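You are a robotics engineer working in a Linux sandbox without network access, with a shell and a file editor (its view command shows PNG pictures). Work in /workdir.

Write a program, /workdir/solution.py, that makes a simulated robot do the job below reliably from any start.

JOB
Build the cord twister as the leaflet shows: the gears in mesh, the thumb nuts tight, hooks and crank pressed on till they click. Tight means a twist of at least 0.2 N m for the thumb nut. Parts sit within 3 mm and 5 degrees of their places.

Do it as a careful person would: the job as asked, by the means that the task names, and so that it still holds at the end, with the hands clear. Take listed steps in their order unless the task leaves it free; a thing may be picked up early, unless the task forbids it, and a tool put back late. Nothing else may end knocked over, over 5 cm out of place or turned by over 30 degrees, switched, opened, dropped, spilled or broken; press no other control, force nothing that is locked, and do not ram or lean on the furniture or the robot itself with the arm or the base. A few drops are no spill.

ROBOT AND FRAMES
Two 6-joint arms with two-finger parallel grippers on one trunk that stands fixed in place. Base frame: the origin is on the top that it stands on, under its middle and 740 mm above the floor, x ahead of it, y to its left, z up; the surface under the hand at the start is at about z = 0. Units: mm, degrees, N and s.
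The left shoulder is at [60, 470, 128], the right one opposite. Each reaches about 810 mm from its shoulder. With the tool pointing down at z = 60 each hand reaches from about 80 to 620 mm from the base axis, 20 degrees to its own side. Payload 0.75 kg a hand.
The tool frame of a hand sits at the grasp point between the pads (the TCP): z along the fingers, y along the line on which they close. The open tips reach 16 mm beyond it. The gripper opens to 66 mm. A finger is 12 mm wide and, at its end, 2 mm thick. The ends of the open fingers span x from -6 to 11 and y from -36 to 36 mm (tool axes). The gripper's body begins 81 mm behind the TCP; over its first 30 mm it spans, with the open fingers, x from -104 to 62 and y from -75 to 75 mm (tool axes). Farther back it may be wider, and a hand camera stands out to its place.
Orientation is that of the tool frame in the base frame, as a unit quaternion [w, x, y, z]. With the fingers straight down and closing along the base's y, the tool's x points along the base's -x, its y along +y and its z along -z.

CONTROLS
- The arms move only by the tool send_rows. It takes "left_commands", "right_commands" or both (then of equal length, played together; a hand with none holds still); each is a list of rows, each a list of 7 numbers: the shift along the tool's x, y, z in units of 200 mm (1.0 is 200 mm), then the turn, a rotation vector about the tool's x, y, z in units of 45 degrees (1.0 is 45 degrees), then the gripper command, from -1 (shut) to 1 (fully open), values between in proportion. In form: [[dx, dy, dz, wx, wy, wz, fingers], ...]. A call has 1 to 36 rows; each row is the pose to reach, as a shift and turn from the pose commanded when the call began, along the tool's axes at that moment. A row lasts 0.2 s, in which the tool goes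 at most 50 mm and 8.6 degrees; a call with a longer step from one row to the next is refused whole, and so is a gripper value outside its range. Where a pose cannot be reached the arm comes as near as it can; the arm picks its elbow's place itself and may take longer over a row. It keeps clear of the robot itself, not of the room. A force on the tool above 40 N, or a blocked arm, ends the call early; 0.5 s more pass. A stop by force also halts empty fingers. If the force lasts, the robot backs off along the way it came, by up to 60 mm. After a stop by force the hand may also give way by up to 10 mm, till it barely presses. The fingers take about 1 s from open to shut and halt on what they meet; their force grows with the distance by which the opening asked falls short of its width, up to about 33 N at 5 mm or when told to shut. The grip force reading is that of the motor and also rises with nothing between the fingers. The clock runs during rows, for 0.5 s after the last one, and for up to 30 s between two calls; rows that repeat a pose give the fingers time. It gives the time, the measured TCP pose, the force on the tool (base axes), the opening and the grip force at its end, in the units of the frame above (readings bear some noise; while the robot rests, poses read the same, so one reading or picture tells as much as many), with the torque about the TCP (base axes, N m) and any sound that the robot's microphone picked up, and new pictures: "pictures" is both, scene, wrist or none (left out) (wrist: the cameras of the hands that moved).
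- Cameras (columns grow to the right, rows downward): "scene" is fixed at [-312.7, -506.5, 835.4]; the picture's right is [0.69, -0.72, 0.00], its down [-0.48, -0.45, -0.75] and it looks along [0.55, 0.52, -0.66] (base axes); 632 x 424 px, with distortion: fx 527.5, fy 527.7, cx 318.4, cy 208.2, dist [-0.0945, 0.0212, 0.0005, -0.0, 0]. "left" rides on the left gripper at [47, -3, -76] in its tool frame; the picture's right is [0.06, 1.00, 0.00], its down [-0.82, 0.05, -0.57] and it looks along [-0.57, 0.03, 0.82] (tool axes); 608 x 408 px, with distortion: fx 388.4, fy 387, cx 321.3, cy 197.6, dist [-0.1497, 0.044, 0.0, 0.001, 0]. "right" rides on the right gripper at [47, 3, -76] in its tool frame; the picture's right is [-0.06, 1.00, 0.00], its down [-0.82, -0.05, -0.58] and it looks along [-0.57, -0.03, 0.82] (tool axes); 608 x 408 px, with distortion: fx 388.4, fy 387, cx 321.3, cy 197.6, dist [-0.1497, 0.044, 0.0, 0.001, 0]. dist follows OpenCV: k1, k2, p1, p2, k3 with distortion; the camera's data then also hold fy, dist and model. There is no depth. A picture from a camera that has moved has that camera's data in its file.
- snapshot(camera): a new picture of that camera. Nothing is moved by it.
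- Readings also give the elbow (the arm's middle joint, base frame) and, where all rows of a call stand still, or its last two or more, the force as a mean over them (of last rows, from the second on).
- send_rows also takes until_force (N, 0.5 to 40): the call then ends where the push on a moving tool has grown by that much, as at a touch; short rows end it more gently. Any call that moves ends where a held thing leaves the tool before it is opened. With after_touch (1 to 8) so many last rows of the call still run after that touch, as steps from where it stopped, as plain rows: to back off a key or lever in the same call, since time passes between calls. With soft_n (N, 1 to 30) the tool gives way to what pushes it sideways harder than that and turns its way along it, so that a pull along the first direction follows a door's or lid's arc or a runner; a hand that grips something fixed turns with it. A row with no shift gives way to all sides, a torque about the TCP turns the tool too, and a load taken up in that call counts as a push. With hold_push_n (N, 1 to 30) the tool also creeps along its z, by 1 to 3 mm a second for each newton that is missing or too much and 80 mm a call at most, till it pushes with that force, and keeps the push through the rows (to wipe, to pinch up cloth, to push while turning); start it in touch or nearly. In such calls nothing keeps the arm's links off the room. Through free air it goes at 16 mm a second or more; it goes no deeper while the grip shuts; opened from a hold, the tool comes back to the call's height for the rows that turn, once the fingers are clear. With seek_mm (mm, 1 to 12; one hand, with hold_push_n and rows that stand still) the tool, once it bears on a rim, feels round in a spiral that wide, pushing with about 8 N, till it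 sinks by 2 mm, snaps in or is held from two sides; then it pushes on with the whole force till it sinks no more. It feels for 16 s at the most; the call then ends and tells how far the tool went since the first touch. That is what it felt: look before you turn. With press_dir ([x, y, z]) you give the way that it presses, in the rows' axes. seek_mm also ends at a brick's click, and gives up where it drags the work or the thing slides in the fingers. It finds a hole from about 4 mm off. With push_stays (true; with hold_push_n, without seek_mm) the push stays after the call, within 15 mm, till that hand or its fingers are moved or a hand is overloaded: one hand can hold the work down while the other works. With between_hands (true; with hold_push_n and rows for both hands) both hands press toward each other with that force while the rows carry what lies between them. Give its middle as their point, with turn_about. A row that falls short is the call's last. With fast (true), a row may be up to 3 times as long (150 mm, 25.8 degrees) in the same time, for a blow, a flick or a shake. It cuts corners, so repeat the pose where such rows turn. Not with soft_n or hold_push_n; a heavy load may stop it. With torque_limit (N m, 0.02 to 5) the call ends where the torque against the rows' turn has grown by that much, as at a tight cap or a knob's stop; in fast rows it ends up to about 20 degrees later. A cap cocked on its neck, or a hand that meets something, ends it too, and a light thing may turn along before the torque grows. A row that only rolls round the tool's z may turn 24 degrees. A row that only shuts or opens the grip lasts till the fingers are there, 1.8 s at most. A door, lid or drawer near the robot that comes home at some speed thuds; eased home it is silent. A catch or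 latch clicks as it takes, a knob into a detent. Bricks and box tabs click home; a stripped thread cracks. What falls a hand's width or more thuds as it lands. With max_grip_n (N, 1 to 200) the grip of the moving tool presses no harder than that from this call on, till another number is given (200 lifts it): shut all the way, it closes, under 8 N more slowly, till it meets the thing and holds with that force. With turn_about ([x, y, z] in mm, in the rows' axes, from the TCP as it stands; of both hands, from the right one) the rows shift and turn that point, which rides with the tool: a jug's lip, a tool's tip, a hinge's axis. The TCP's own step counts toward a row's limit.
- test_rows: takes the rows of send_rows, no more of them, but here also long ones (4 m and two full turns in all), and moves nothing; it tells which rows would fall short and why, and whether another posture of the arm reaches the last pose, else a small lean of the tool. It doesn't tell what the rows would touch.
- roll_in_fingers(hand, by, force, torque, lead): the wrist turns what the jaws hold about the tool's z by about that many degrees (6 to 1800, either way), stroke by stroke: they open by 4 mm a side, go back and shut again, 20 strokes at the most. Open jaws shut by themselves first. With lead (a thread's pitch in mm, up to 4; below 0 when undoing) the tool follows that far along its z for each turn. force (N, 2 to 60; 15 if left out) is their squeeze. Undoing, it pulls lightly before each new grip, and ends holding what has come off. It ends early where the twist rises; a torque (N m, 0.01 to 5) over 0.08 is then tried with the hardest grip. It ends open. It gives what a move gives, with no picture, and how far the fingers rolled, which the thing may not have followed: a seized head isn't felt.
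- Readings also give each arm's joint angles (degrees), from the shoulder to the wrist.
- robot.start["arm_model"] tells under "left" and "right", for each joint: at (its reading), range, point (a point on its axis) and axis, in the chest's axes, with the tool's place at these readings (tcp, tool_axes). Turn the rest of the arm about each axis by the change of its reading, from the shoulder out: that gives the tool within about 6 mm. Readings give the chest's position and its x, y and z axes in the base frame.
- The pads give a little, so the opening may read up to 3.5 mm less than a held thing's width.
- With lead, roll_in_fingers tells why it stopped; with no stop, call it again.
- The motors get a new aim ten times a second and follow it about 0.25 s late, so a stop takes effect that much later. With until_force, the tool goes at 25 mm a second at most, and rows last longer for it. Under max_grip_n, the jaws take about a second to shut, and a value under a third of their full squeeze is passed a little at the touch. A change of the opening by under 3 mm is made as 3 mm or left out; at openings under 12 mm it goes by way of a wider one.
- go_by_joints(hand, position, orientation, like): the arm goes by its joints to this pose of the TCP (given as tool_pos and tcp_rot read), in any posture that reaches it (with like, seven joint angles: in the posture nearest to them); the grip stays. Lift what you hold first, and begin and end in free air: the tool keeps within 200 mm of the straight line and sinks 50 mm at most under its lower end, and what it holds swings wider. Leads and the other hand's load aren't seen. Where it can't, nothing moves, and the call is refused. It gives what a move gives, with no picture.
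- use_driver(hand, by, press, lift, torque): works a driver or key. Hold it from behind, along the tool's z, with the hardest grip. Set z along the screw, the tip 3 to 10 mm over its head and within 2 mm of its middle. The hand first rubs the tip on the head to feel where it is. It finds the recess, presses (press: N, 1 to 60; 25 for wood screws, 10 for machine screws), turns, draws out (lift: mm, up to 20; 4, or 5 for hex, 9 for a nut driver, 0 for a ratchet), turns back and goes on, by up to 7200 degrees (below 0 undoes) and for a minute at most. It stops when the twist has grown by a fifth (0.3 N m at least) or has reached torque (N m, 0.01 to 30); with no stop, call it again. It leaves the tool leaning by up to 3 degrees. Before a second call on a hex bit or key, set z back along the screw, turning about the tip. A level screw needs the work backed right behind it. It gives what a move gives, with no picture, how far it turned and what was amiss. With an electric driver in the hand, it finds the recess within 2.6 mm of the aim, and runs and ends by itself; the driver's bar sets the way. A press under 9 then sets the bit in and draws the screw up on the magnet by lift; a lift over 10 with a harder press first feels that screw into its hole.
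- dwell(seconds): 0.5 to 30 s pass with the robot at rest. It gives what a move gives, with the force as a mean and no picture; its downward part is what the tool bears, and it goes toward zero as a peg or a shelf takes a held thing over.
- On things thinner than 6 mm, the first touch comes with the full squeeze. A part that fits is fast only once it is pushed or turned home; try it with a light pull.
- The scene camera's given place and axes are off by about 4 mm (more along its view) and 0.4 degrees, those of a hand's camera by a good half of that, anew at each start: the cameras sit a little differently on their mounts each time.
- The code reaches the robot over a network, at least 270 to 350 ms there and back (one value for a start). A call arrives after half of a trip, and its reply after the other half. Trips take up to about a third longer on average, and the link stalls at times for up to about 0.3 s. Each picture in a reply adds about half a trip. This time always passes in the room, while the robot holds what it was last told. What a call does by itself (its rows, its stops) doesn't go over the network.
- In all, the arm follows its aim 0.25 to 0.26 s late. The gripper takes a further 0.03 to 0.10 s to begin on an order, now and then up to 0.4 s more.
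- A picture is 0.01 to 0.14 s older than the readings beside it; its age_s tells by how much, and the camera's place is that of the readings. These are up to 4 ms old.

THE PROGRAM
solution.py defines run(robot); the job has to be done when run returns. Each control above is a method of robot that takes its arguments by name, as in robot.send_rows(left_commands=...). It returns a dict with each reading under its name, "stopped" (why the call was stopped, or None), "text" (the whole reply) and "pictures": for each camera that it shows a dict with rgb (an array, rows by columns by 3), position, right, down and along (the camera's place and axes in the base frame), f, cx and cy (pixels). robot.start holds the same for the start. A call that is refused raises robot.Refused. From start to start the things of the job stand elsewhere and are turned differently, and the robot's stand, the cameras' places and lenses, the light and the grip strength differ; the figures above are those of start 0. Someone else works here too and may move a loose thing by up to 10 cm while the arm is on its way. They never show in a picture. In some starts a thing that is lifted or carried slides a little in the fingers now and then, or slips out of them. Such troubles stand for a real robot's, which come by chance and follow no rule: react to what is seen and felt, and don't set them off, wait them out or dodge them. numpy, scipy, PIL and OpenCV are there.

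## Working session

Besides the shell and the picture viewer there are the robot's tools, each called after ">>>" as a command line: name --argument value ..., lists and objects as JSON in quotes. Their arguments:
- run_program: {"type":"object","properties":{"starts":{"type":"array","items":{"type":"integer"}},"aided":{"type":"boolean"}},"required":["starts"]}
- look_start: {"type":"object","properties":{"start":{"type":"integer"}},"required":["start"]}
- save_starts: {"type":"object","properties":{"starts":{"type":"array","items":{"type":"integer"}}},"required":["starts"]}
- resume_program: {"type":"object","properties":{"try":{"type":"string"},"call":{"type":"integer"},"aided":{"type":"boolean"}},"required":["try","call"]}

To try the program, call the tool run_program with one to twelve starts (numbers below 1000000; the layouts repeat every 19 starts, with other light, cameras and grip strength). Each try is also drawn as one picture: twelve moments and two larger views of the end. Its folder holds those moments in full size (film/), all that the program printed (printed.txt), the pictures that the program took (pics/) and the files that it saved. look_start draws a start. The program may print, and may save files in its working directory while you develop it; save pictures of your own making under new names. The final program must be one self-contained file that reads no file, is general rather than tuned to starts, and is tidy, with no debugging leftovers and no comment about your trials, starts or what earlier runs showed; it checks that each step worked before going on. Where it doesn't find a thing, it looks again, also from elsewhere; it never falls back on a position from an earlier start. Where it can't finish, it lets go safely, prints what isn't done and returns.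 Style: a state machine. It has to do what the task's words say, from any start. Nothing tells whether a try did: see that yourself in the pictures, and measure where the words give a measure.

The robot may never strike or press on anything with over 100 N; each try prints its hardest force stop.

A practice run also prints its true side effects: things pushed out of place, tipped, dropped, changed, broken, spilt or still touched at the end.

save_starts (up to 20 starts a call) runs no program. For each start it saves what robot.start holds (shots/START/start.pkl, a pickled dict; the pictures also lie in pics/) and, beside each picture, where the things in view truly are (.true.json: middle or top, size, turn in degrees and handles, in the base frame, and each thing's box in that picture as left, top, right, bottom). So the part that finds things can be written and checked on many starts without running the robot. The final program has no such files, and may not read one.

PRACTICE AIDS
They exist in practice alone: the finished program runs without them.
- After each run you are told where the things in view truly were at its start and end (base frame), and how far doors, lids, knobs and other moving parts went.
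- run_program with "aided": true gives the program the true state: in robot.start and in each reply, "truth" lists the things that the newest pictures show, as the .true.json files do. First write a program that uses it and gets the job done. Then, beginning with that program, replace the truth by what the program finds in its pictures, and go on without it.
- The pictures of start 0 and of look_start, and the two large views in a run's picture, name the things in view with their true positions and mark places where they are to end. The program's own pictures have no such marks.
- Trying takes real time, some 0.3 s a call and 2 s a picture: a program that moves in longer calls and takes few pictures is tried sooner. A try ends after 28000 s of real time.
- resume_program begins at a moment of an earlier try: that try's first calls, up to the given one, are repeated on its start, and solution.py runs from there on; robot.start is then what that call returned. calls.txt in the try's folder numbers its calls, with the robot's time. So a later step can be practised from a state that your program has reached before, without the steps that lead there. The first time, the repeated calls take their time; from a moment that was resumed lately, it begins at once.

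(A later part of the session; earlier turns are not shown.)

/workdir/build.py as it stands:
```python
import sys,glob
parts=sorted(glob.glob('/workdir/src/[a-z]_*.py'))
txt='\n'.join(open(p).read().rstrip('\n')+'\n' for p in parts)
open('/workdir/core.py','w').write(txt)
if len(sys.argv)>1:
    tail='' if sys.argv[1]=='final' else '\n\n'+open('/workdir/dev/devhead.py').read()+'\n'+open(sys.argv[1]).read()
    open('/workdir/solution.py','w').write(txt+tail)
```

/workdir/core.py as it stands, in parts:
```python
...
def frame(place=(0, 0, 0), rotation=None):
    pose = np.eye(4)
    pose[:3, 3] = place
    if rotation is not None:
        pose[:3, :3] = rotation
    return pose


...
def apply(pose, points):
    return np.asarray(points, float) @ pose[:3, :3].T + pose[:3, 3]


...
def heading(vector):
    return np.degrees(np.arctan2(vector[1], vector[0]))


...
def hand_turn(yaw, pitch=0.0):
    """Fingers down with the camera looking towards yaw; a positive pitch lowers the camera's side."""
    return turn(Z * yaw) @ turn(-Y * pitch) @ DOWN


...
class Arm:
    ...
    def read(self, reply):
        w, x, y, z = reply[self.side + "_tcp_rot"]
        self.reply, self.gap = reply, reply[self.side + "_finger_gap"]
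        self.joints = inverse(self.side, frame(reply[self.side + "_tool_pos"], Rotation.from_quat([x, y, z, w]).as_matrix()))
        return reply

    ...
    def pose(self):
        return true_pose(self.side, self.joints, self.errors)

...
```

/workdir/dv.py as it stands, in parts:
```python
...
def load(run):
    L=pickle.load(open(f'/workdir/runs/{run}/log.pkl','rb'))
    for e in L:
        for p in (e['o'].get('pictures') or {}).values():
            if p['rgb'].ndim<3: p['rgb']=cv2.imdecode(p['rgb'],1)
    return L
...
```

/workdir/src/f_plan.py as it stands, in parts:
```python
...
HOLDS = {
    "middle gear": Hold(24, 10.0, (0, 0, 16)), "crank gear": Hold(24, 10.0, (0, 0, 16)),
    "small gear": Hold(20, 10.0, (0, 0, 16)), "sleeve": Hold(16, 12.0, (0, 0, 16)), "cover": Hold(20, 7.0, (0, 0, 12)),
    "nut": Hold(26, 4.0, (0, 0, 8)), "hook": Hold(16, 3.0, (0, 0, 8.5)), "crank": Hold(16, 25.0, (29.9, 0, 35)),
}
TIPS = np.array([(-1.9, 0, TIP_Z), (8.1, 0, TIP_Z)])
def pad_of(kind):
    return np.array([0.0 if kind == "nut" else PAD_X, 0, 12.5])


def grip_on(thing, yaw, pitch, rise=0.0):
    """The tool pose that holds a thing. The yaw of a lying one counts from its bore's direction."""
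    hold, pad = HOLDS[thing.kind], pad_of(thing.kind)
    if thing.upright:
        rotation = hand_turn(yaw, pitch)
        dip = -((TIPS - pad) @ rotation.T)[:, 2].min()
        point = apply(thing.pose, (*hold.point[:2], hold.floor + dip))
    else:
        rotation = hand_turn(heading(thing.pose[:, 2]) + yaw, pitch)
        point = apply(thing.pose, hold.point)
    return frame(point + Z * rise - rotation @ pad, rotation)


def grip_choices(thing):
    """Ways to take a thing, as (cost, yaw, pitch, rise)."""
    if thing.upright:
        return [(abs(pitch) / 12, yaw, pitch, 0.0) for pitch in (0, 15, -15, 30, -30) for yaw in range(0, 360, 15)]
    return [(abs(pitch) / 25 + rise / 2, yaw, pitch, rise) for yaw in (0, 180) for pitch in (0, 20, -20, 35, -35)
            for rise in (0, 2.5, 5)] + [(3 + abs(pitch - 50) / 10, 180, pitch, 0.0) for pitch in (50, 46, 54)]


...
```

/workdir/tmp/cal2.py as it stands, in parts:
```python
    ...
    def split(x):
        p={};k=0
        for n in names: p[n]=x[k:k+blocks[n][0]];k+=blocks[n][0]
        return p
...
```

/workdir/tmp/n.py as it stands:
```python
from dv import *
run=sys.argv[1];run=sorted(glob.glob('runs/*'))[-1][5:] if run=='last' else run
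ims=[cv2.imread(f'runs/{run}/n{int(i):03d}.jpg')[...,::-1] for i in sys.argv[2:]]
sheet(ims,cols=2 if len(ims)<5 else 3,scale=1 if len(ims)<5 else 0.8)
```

```bash
cd /workdir && cat runs/026_start3/notes.txt | cut -c1-330
```

```text
305  base 0.77 n334 [-3.62 -3.51 -0.56 -0.11 -0.01  2.19] n001
305  built nut 0.85 n57 [-0.38 -0.63 -0.82  0.22 -0.24  0.39]
305 CHOOSE
305 PLAN
305 left [0, 20, 0] 30 [[ -0.01  -0.17   0.99 214.32]
 [  0.04   0.99   0.17 316.47]
 [ -1.     0.04   0.     9.32]
 [  0.     0.     0.     1.  ]]
305 LOCATE
306  relook hook 0.63 [452.01 147.83   6.94] moved [ 0.17 -0.04 -0.75] tilt 92.0 n002
306 GRASP
308  relook hook 0.70 [452.21 147.11   6.68] moved [ 0.2  -0.72 -0.26] tilt 90.2 n003
315  gripped 14.7
316  hold 0.70 n64 [ 0.03  0.14 -0.34  0.05 -1.75 -0.63] sd [0.31 0.15 0.26 0.32 0.76 0.92] gap 14.7 n004
316 PUT_DOWN
Traceback (most recent call last):
  File "solution.py", line 1554, in drive
    if then: then(job)
             ~~~~^^^^^
  File "solution.py", line 1569, in then
    job.dump(state.__name__); job.say(state.__name__.upper()); state = state()
                                                                       ~~~~~^^
  File "solution.py", line 1331, in put_down
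    self.travel(shifted(self.goal @ inv(self.in_hand), Z * 30), picture=True)
    ~~~~~~~~~~~^^^^^^^^^^^^^^^^^^^^^^^^^^^^^^^^^^^^^^^^^^^^^^^^^^^^^^^^^^^^^^
  File "solution.py", line 1139, in travel
    self.arm.follow(route(self.arm, goal, self.room(), self.load(), pace), picture)
    ~~~~~~~~~~~~~~~^^^^^^^^^^^^^^^^^^^^^^^^^^^^^^^^^^^^^^^^^^^^^^^^^^^^^^^^^^^^^^^^
  File "solution.py", line 630, in follow
    raise Trouble(f"the {self.side} arm was stopped: {self.reply['stopped']}")
<run_path>.Trouble: the left arm was stopped: stopped in row 9 (left hand): the held thing left the tool; the commanded pose is now the measured one
```

```bash
cd /workdir && python3 tmp/n.py 026_start3 2 3 4; python3 - <<'E'
from dv import *
L=load('026_start3')
for i,e in enumerate(L[-3:]):
    o=e['o'];print(o['time'],o['left_tool_pos'],o['left_finger_gap'],o.get('sound'),len(e['args'].get('left_commands',[])),[k for k in o if 'left' not in k and 'right' not in k])
print(L[-1]['o']['text'][-400:])
print(np.array(L[-1]['args']['left_commands'])[:12]*[200,200,200,45,45,45,1])
E
```

```text
729.1 [446.0, 162.0, 19.4] 14.7 None 2 ['stopped', 'text', 'time', 'chest position', 'chest axes', 'truth', 'pictures']
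730.9 [446.1, 162.6, 58.4] 14.7 None 5 ['stopped', 'text', 'time', 'chest position', 'chest axes', 'truth', 'pictures']
734.2 [405.4, 184.0, 147.7] 0.0 None 27 ['stopped', 'text', 'time', 'chest position', 'chest axes', 'truth', 'pictures']
er_gap: 65.9
right_grip_force: 0.0
right_joint angles: [13.5, -27.5, 0.0, 118.6, -0.5, 89.3, 11.9]
right_elbow: [-23.1, -490.2, 422.1]
left joints allow a turn about the tool's z of: [170.0, -180.0]
chest position: [0.1, -0.1, 127.8]
chest axes: [[1.0, 0.0, 0.0], [0.0, 1.0, 0.0], [0.0, 0.0, 1.0]]
stopped in row 9 (left hand): the held thing left the tool; the commanded pose is now the measured one
[[  -3.54   -0.3    -9.79    0.03    0.      0.03   -1.  ]
 [ -11.43   -1.    -31.64    0.1     0.01    0.11   -1.  ]
 [ -19.31   -1.68  -53.5     0.17    0.02    0.2    -1.  ]
 [ -22.84   -1.98  -63.28    0.19    0.02    0.24   -1.  ]
 [ -14.98  -10.6   -64.27    0.39    0.59   -0.68   -1.  ]
 [  -9.96  -13.32  -69.78    0.17    0.48   -2.37   -1.  ]
 [  -3.3   -16.75  -76.58   -0.09    0.33   -4.53   -1.  ]
 [   5.68  -21.08  -84.98   -0.42    0.11   -7.32   -1.  ]
 [  17.56  -26.35  -94.91   -0.82   -0.19  -10.82   -1.  ]
 [  32.67  -32.42 -105.89   -1.25   -0.6   -15.03   -1.  ]
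 [  51.05  -39.   -117.13   -1.69   -1.13  -19.85   -1.  ]
 [  72.27  -45.68 -127.67   -2.1    -1.77  -25.13   -1.  ]]
```

View /workdir/tmp/a.png

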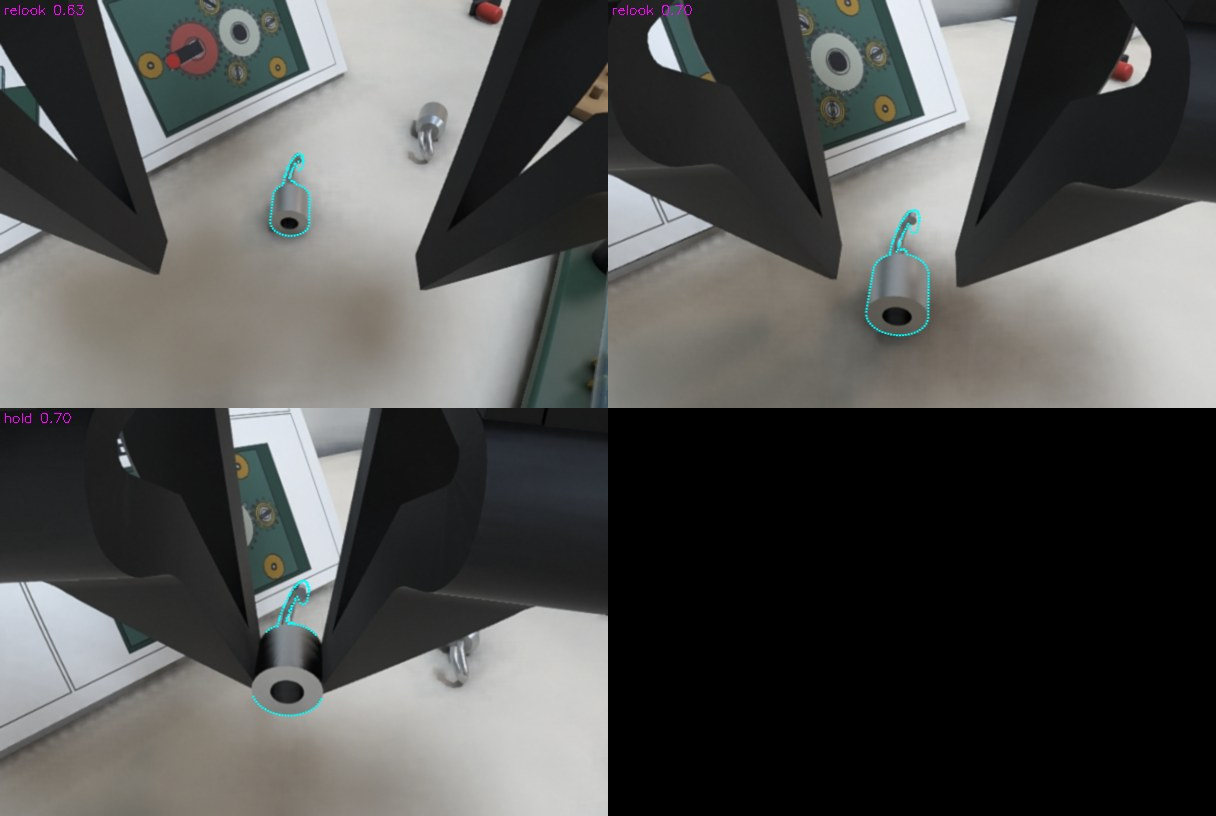

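```bash
cd /workdir && python3 - <<'E'
s=open('src/f_plan.py').read()
old=s[s.index('def grip_on('):s.index('def grip_choices(')]
new='''def grip_on(thing, yaw, pitch, rise=0.0):
    """The tool pose that holds a thing. The yaw of a lying one counts from its bore's direction."""
    hold, pad = HOLDS[thing.kind], pad_of(thing.kind)
    rotation = hand_turn(yaw if thing.upright else heading(thing.pose[:, 2]) + yaw, pitch)
    dip = -((TIPS - pad) @ rotation.T)[:, 2].min()
    if thing.upright:
        point = apply(thing.pose, (*hold.point[:2], hold.floor + dip))
    else:
        point = apply(thing.pose, hold.point) + Z * min(0, dip + 2 - hold.width / 2)
    return frame(point + Z * rise - rotation @ pad, rotation)


'''
s=s.replace(old,new)
open('src/f_plan.py','w').write(s)
E
python3 build.py dev/e6.py
```

```text
(no output)
```

>>> resume_program --try "021_start3" --call 302 --aided true

```text
start 3: the program ran to its end; ended at 798 s after 41 calls; force stops 1, the hardest at 43 N; side effects: tw cover is still touched; tw hook2 is still touched; picture: runs/027_start3/film.png
truly, at the start (base frame, mm): twister base middle [272.0, 140.0, 29.0], turned -85.0 degrees; middle gear middle [222.0, 508.0, 11.0], turned -104.0 degrees; crank gear middle [211.0, 410.0, 21.0], turned 64.0 degrees; small gear middle [461.0, 243.0, 21.0], turned 106.0 degrees; spacer sleeve middle [454.0, 6.0, 13.0], turned -75.0 degrees; small gear middle [409.0, 539.0, 21.0], turned -161.0 degrees; spacer sleeve middle [282.0, 404.0, 13.0], turned -16.0 degrees; small gear middle [449.0, 306.0, 21.0], turned 15.0 degrees; spacer sleeve middle [396.0, 320.0, 13.0], turned 67.0 degrees; cover plate middle [194.0, -160.0, 13.0], turned 61.0 degrees; thumb nut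 middle [286.0, 354.0, 7.0], turned -171.0 degrees; cord hook middle [410.0, -144.0, 6.0], turned 2.0 degrees; thumb nut middle [387.0, 255.0, 7.0], turned 79.0 degrees; cord hook middle [428.0, 66.0, 8.0], turned -159.0 degrees; cord hook middle [452.0, 149.0, 8.0], turned 34.0 degrees; hand crank middle [490.0, -182.0, 9.0], turned -104.0 degrees
truly, at the end (base frame, mm): twister base middle [268.0, 144.0, 29.0], turned -82.0 degrees; middle gear middle [271.0, 119.0, 24.0], turned -171.0 degrees; crank gear middle [263.0, 179.0, 34.0], turned 30.0 degrees; small gear middle [307.0, 147.0, 34.0], turned 143.0 degrees; spacer sleeve middle [224.0, 79.0, 24.0], turned -98.0 degrees; small gear middle [229.0, 136.0, 34.0], turned 113.0 degrees; spacer sleeve middle [255.0, 231.0, 24.0], turned -77.0 degrees; small gear middle [278.0, 74.0, 34.0], turned 50.0 degrees; spacer sleeve middle [327.0, 93.0, 24.0], turned 6.0 degrees; cover plate middle [267.0, 151.0, 49.0], turned -82.0 degrees; thumb nut middle [255.0, 231.0, 48.0], turned 156.0 degrees; thumb nut middle [387.0, 255.0, 7.0], turned 79.0 degrees; cord hook middle [428.0, 66.0, 8.0], turned -159.0 degrees; thumb nut middle [122.0, 27.0, 7.0], turned -167.0 degrees; cord hook middle [278.0, 73.0, 67.0], turned -147.0 degrees; hand crank middle [490.0, -182.0, 9.0], turned -104.0 degrees
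resume 022_start3/state_302.pkl 0.0
tool_at(job.local_base, height), pace=6, picture=True)
    ~~~~~~^^^^^^^^^^^^^^^^^^^^^^^^^^^^^^^^^^^^^^^^^^^^^^^^^^^^^^^^^^^
  File "solution.py", line 643, in go
    self.follow(self.line(goal, pace=pace), **options)
    ~~~~~~~~~~~^^^^^^^^^^^^^^^^^^^^^^^^^^^^^^^^^^^^^^^
  File "solution.py", line 630, in follow
    raise Trouble(f"the {self.side} arm was stopped: {self.reply['stopped']}")
<run_path>.Trouble: the left arm was stopped: stopped in row 3 (left hand): the force on the tool passed its limit at 43 N (the readings are from after the stop); the commanded pose is now the measured one
```

```bash
cd /workdir && cat runs/027_start3/notes.txt | cut -c1-330
```

```text
305  base 0.76 n327 [-3.43 -3.4  -0.21 -0.08 -0.08  2.1 ] n001
305  built nut 0.84 n56 [-0.32 -0.65 -0.9   0.15 -0.05  0.81]
305 CHOOSE
305 PLAN
305 left [0, 20, 0] 30 [[ -0.01  -0.17   0.99 214.32]
 [  0.04   0.99   0.17 316.47]
 [ -1.     0.04   0.     9.32]
 [  0.     0.     0.     1.  ]]
305 LOCATE
306  relook hook 0.69 [452.5  147.44   7.3 ] moved [ 0.66 -0.42 -0.39] tilt 88.4 n002
306 GRASP
308  relook hook 0.74 [452.38 146.96   6.76] moved [-0.12 -0.48 -0.54] tilt 89.3 n003
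311  gripped 14.7
312  hold 0.82 n70 [ 0.04  0.16 -0.47 -0.19  0.13 -0.85] sd [0.34 0.1  0.26 0.27 0.76 0.8 ] gap 14.7 n004
312 PUT_DOWN
313  hold 0.74 n60 [ 0.18 -0.01 -0.08 -0.06 -0.08  0.54] sd [0.4  0.1  0.27 0.34 1.22 1.  ] gap 14.7 n005
317 PLAN
317 left [180, 50, 0.0] 30 None
317 LOCATE
319  relook hook 0.75 [235.03 315.49   7.82] moved [-0.99 -4.22 -1.52] tilt 89.1 n006
319 GRASP
321  relook hook 0.72 [235.27 315.38   8.33] moved [ 0.24 -0.11  0.51] tilt 89.7 n007
328  gripped 15.0
329  hold 0.86 n64 [-0.31  0.2  -0.36  0.2   0.82  1.13] sd [0.11 0.13 0.78 0.26 0.45 0.88] gap 14.7 n008
329 CARRY
331  hold 0.83 n59 [ 0.17 -0.08 -0.07 -0.18 -0.26  0.58] sd [0.1  0.16 0.78 0.29 0.47 0.9 ] gap 14.7 n009
331  base 0.44 n139 [-0.41 -0.7  -1.7  -0.07  0.12  0.31] n010
331 tool tilt 39.288586740489734 [-46.34  38.58  66.1  -31.9  101.67 -49.99]
334  over [ 0.09  0.01 56.34]
335  down 52 [-0.28 -0.2  50.57] [0.5, -1.3, 1.8] [([277.0, 74.0, 73.0], 1, -145.0, [52.0, 94.0])] None 14.7
336  down 49 [ 0.22  0.23 49.76] [2.9, -4.6, -2.5] [([277.0, 74.0, 72.0], 1, -145.0, [51.0, 93.0])] None 14.7
337  down 46 [ 1.33  1.14 45.91] [2.2, -2.3, 1.2] [([278.0, 73.0, 68.0], 1, -145.0, [47.0, 89.0])] None 14.7
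337  hold 0.80 n62 [ 0.13  0.02 -0.18 -0.03  0.28 -0.19] sd [0.12 0.14 0.71 0.26 0.43 0.87] gap 14.7 n011
338  down 43 [ 0.3  -0.18 45.67] [-0.8, 2.0, 3.9] [([277.0, 74.0, 68.0], 1, -145.0, [47.0, 89.0])] None 14.7
339  down 40 [ 0.18 -0.27 45.47] [-1.9, 4.2, 10.1] [([277.0, 74.0, 68.0], 1, -145.0, [47.0, 89.0])] None 14.7
340  down 37 [ 0.18 -0.34 44.56] [4.5, -0.7, 18.3] [([277.0, 74.0, 67.0], 1, -145.0, [46.0, 88.0])] None 14.7
340  hold 0.77 n56 [ 0.07 -0.06 -0.11 -0.15  0.16  0.36] sd [0.13 0.16 0.73 0.29 0.46 0.91] gap 14.7 n012
341  down 34 [ 0.99  0.17 43.76] [3.0, 2.7, 26.6] [([277.0, 73.0, 67.0], 1, -146.0, [46.0, 88.0])] None 15.0
342  down 31 [ 1.07  0.38 39.35] [2.3, 3.1, 35.2] [([278.0, 73.0, 67.0], 1, -147.0, [46.0, 88.0])] None 14.4
Traceback (most recent call last):
  File "solution.py", line 1553, in drive
    if then: then(job)
             ~~~~^^^^^
  File "solution.py", line 1576, in then
    arm.go(job.tool_at(job.local_base, height), pace=6, picture=True)
    ~~~~~~^^^^^^^^^^^^^^^^^^^^^^^^^^^^^^^^^^^^^^^^^^^^^^^^^^^^^^^^^^^
  File "solution.py", line 643, in go
    self.follow(self.line(goal, pace=pace), **options)
    ~~~~~~~~~~~^^^^^^^^^^^^^^^^^^^^^^^^^^^^^^^^^^^^^^^
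  File "solution.py", line 630, in follow
    raise Trouble(f"the {self.side} arm was stopped: {self.reply['stopped']}")
<run_path>.Trouble: the left arm was stopped: stopped in row 3 (left hand): the force on the tool passed its limit at 43 N (the readings are from after the stop); the commanded pose is now the measured one
```

```bash
cd /workdir && python3 tmp/n.py 027_start3 6 7 8 10 11 12; python3 - <<'E'
from dv import *
L=load('027_start3')
for i,e in enumerate(L):
    o=e['o']
    if i>32: print(i+302,[k for k in o if 'left' not in k and 'right' not in k],o['text'].split('1.0]]')[-1])
print([t for t in L[-1]['o']['truth'] if t['name']=='cord hook'])
E
```

```text
335 ['stopped', 'text', 'time', 'chest position', 'chest axes', 'truth', 'pictures'] 
336 ['stopped', 'text', 'time', 'chest position', 'chest axes', 'truth', 'pictures'] 
337 ['stopped', 'text', 'time', 'chest position', 'chest axes', 'truth', 'pictures'] 
338 ['stopped', 'text', 'time', 'chest position', 'chest axes', 'truth', 'pictures'] 
339 ['stopped', 'text', 'time', 'chest position', 'chest axes', 'truth', 'pictures'] 
340 ['stopped', 'text', 'time', 'chest position', 'chest axes', 'heard', 'truth', 'pictures'] 
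heard: snap
341 ['stopped', 'text', 'time', 'chest position', 'chest axes', 'truth', 'pictures'] 
342 ['stopped', 'text', 'time', 'chest position', 'chest axes', 'truth', 'pictures'] 
343 ['stopped', 'text', 'time', 'chest position', 'chest axes', 'stops so far', 'truth', 'pictures'] 
stops so far: 1, the hardest at 43 N
stopped in row 3 (left hand): the force on the tool passed its limit at 43 N (the readings are from after the stop); the commanded pose is now the measured one
[{'name': 'cord hook', 'centre': [428.0, 66.0, 8.0], 'size': [19.0, 16.0, 42.0], 'yaw': -159.0, 'tilt': 90, 'foot_top_z': [-5.0, 20.0]}, {'name': 'cord hook', 'centre': [278.0, 73.0, 67.0], 'size': [19.0, 16.0, 42.0], 'yaw': -147.0, 'tilt': 1, 'foot_top_z': [46.0, 88.0]}]
```

View /workdir/tmp/a.png

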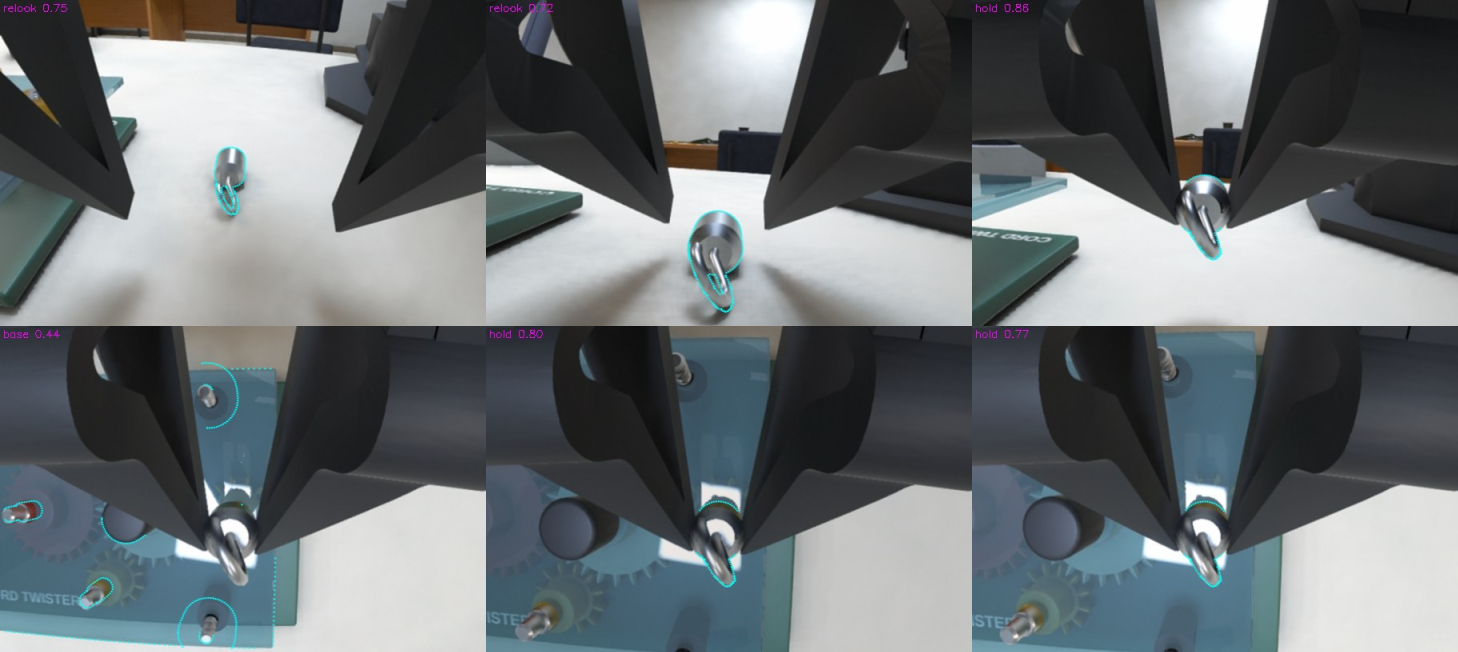

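```bash
cd /workdir && python3 - <<'E'
import pickle,glob,collections
for f in sorted(glob.glob('runs/*/log.pkl')):
    try: L=pickle.load(open(f,'rb'))
    except Exception as e: continue
    h=[(i,e['o']['heard']) for i,e in enumerate(L) if isinstance(e,dict) and 'o' in e and 'heard' in e['o']]
    if h: print(f,h)
E
for r in 014_start0 014_start1 014_start6 007_start14; do echo $r; grep -v '^ ' runs/$r/notes.txt | grep -E '^[0-9]+ ' | tail -5 | cut -c1-200; done; grep -h ' built ' runs/014_start{2,4,5}/notes.txt runs/008_start*/notes.txt | awk '{k=$3; if($3=="small"||$3=="crank"||$3=="middle"){s=$5}else{s=$4}; if(!(k in m)||s<m[k])m[k]=s; n[k]++; t[k]+=s} END{for(k in m)print k,m[k],t[k]/n[k]}'
```

```text
runs/027_start3/log.pkl [(38, 'snap')]
014_start0
121 CHOOSE left  t=343
121 PLAN left small gear t=343
121  choice left [255, 0, 0.0] 34 None cpu 0.1
121 LOCATE left small gear t=343
122  relook small gear 0.00 [442.41 162.05  22.03] moved [ 0.83 10.    0.  ] tilt 0.1 n025
014_start1
144 LOCATE left sleeve t=384
145  relook sleeve 0.91 [201.37 463.65  13.85] moved [-0.26  0.37 -0.49] tilt 0.1 n031
145 GRASP left sleeve t=389
147  relook sleeve 0.91 [201.42 463.66  13.66] moved [ 0.06  0.01 -0.19] tilt 0.1 n032
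151  gripped 0.0
014_start6
58 CHOOSE left  t=238
58 PLAN left crank gear t=238
58  choice left [300, 0, 0.0] 38 None cpu 0.1
58 LOCATE left crank gear t=238
59  relook crank gear 0.06 [144.43 321.12  22.22] moved [ 4.06  5.14 -0.21] tilt 0.1 n007
007_start14
0 SURVEY left  t=0
small 0.77 0.853733
middle 0.72 0.81325
crank 0.83 0.875714
sleeve 0.47 0.771333
```

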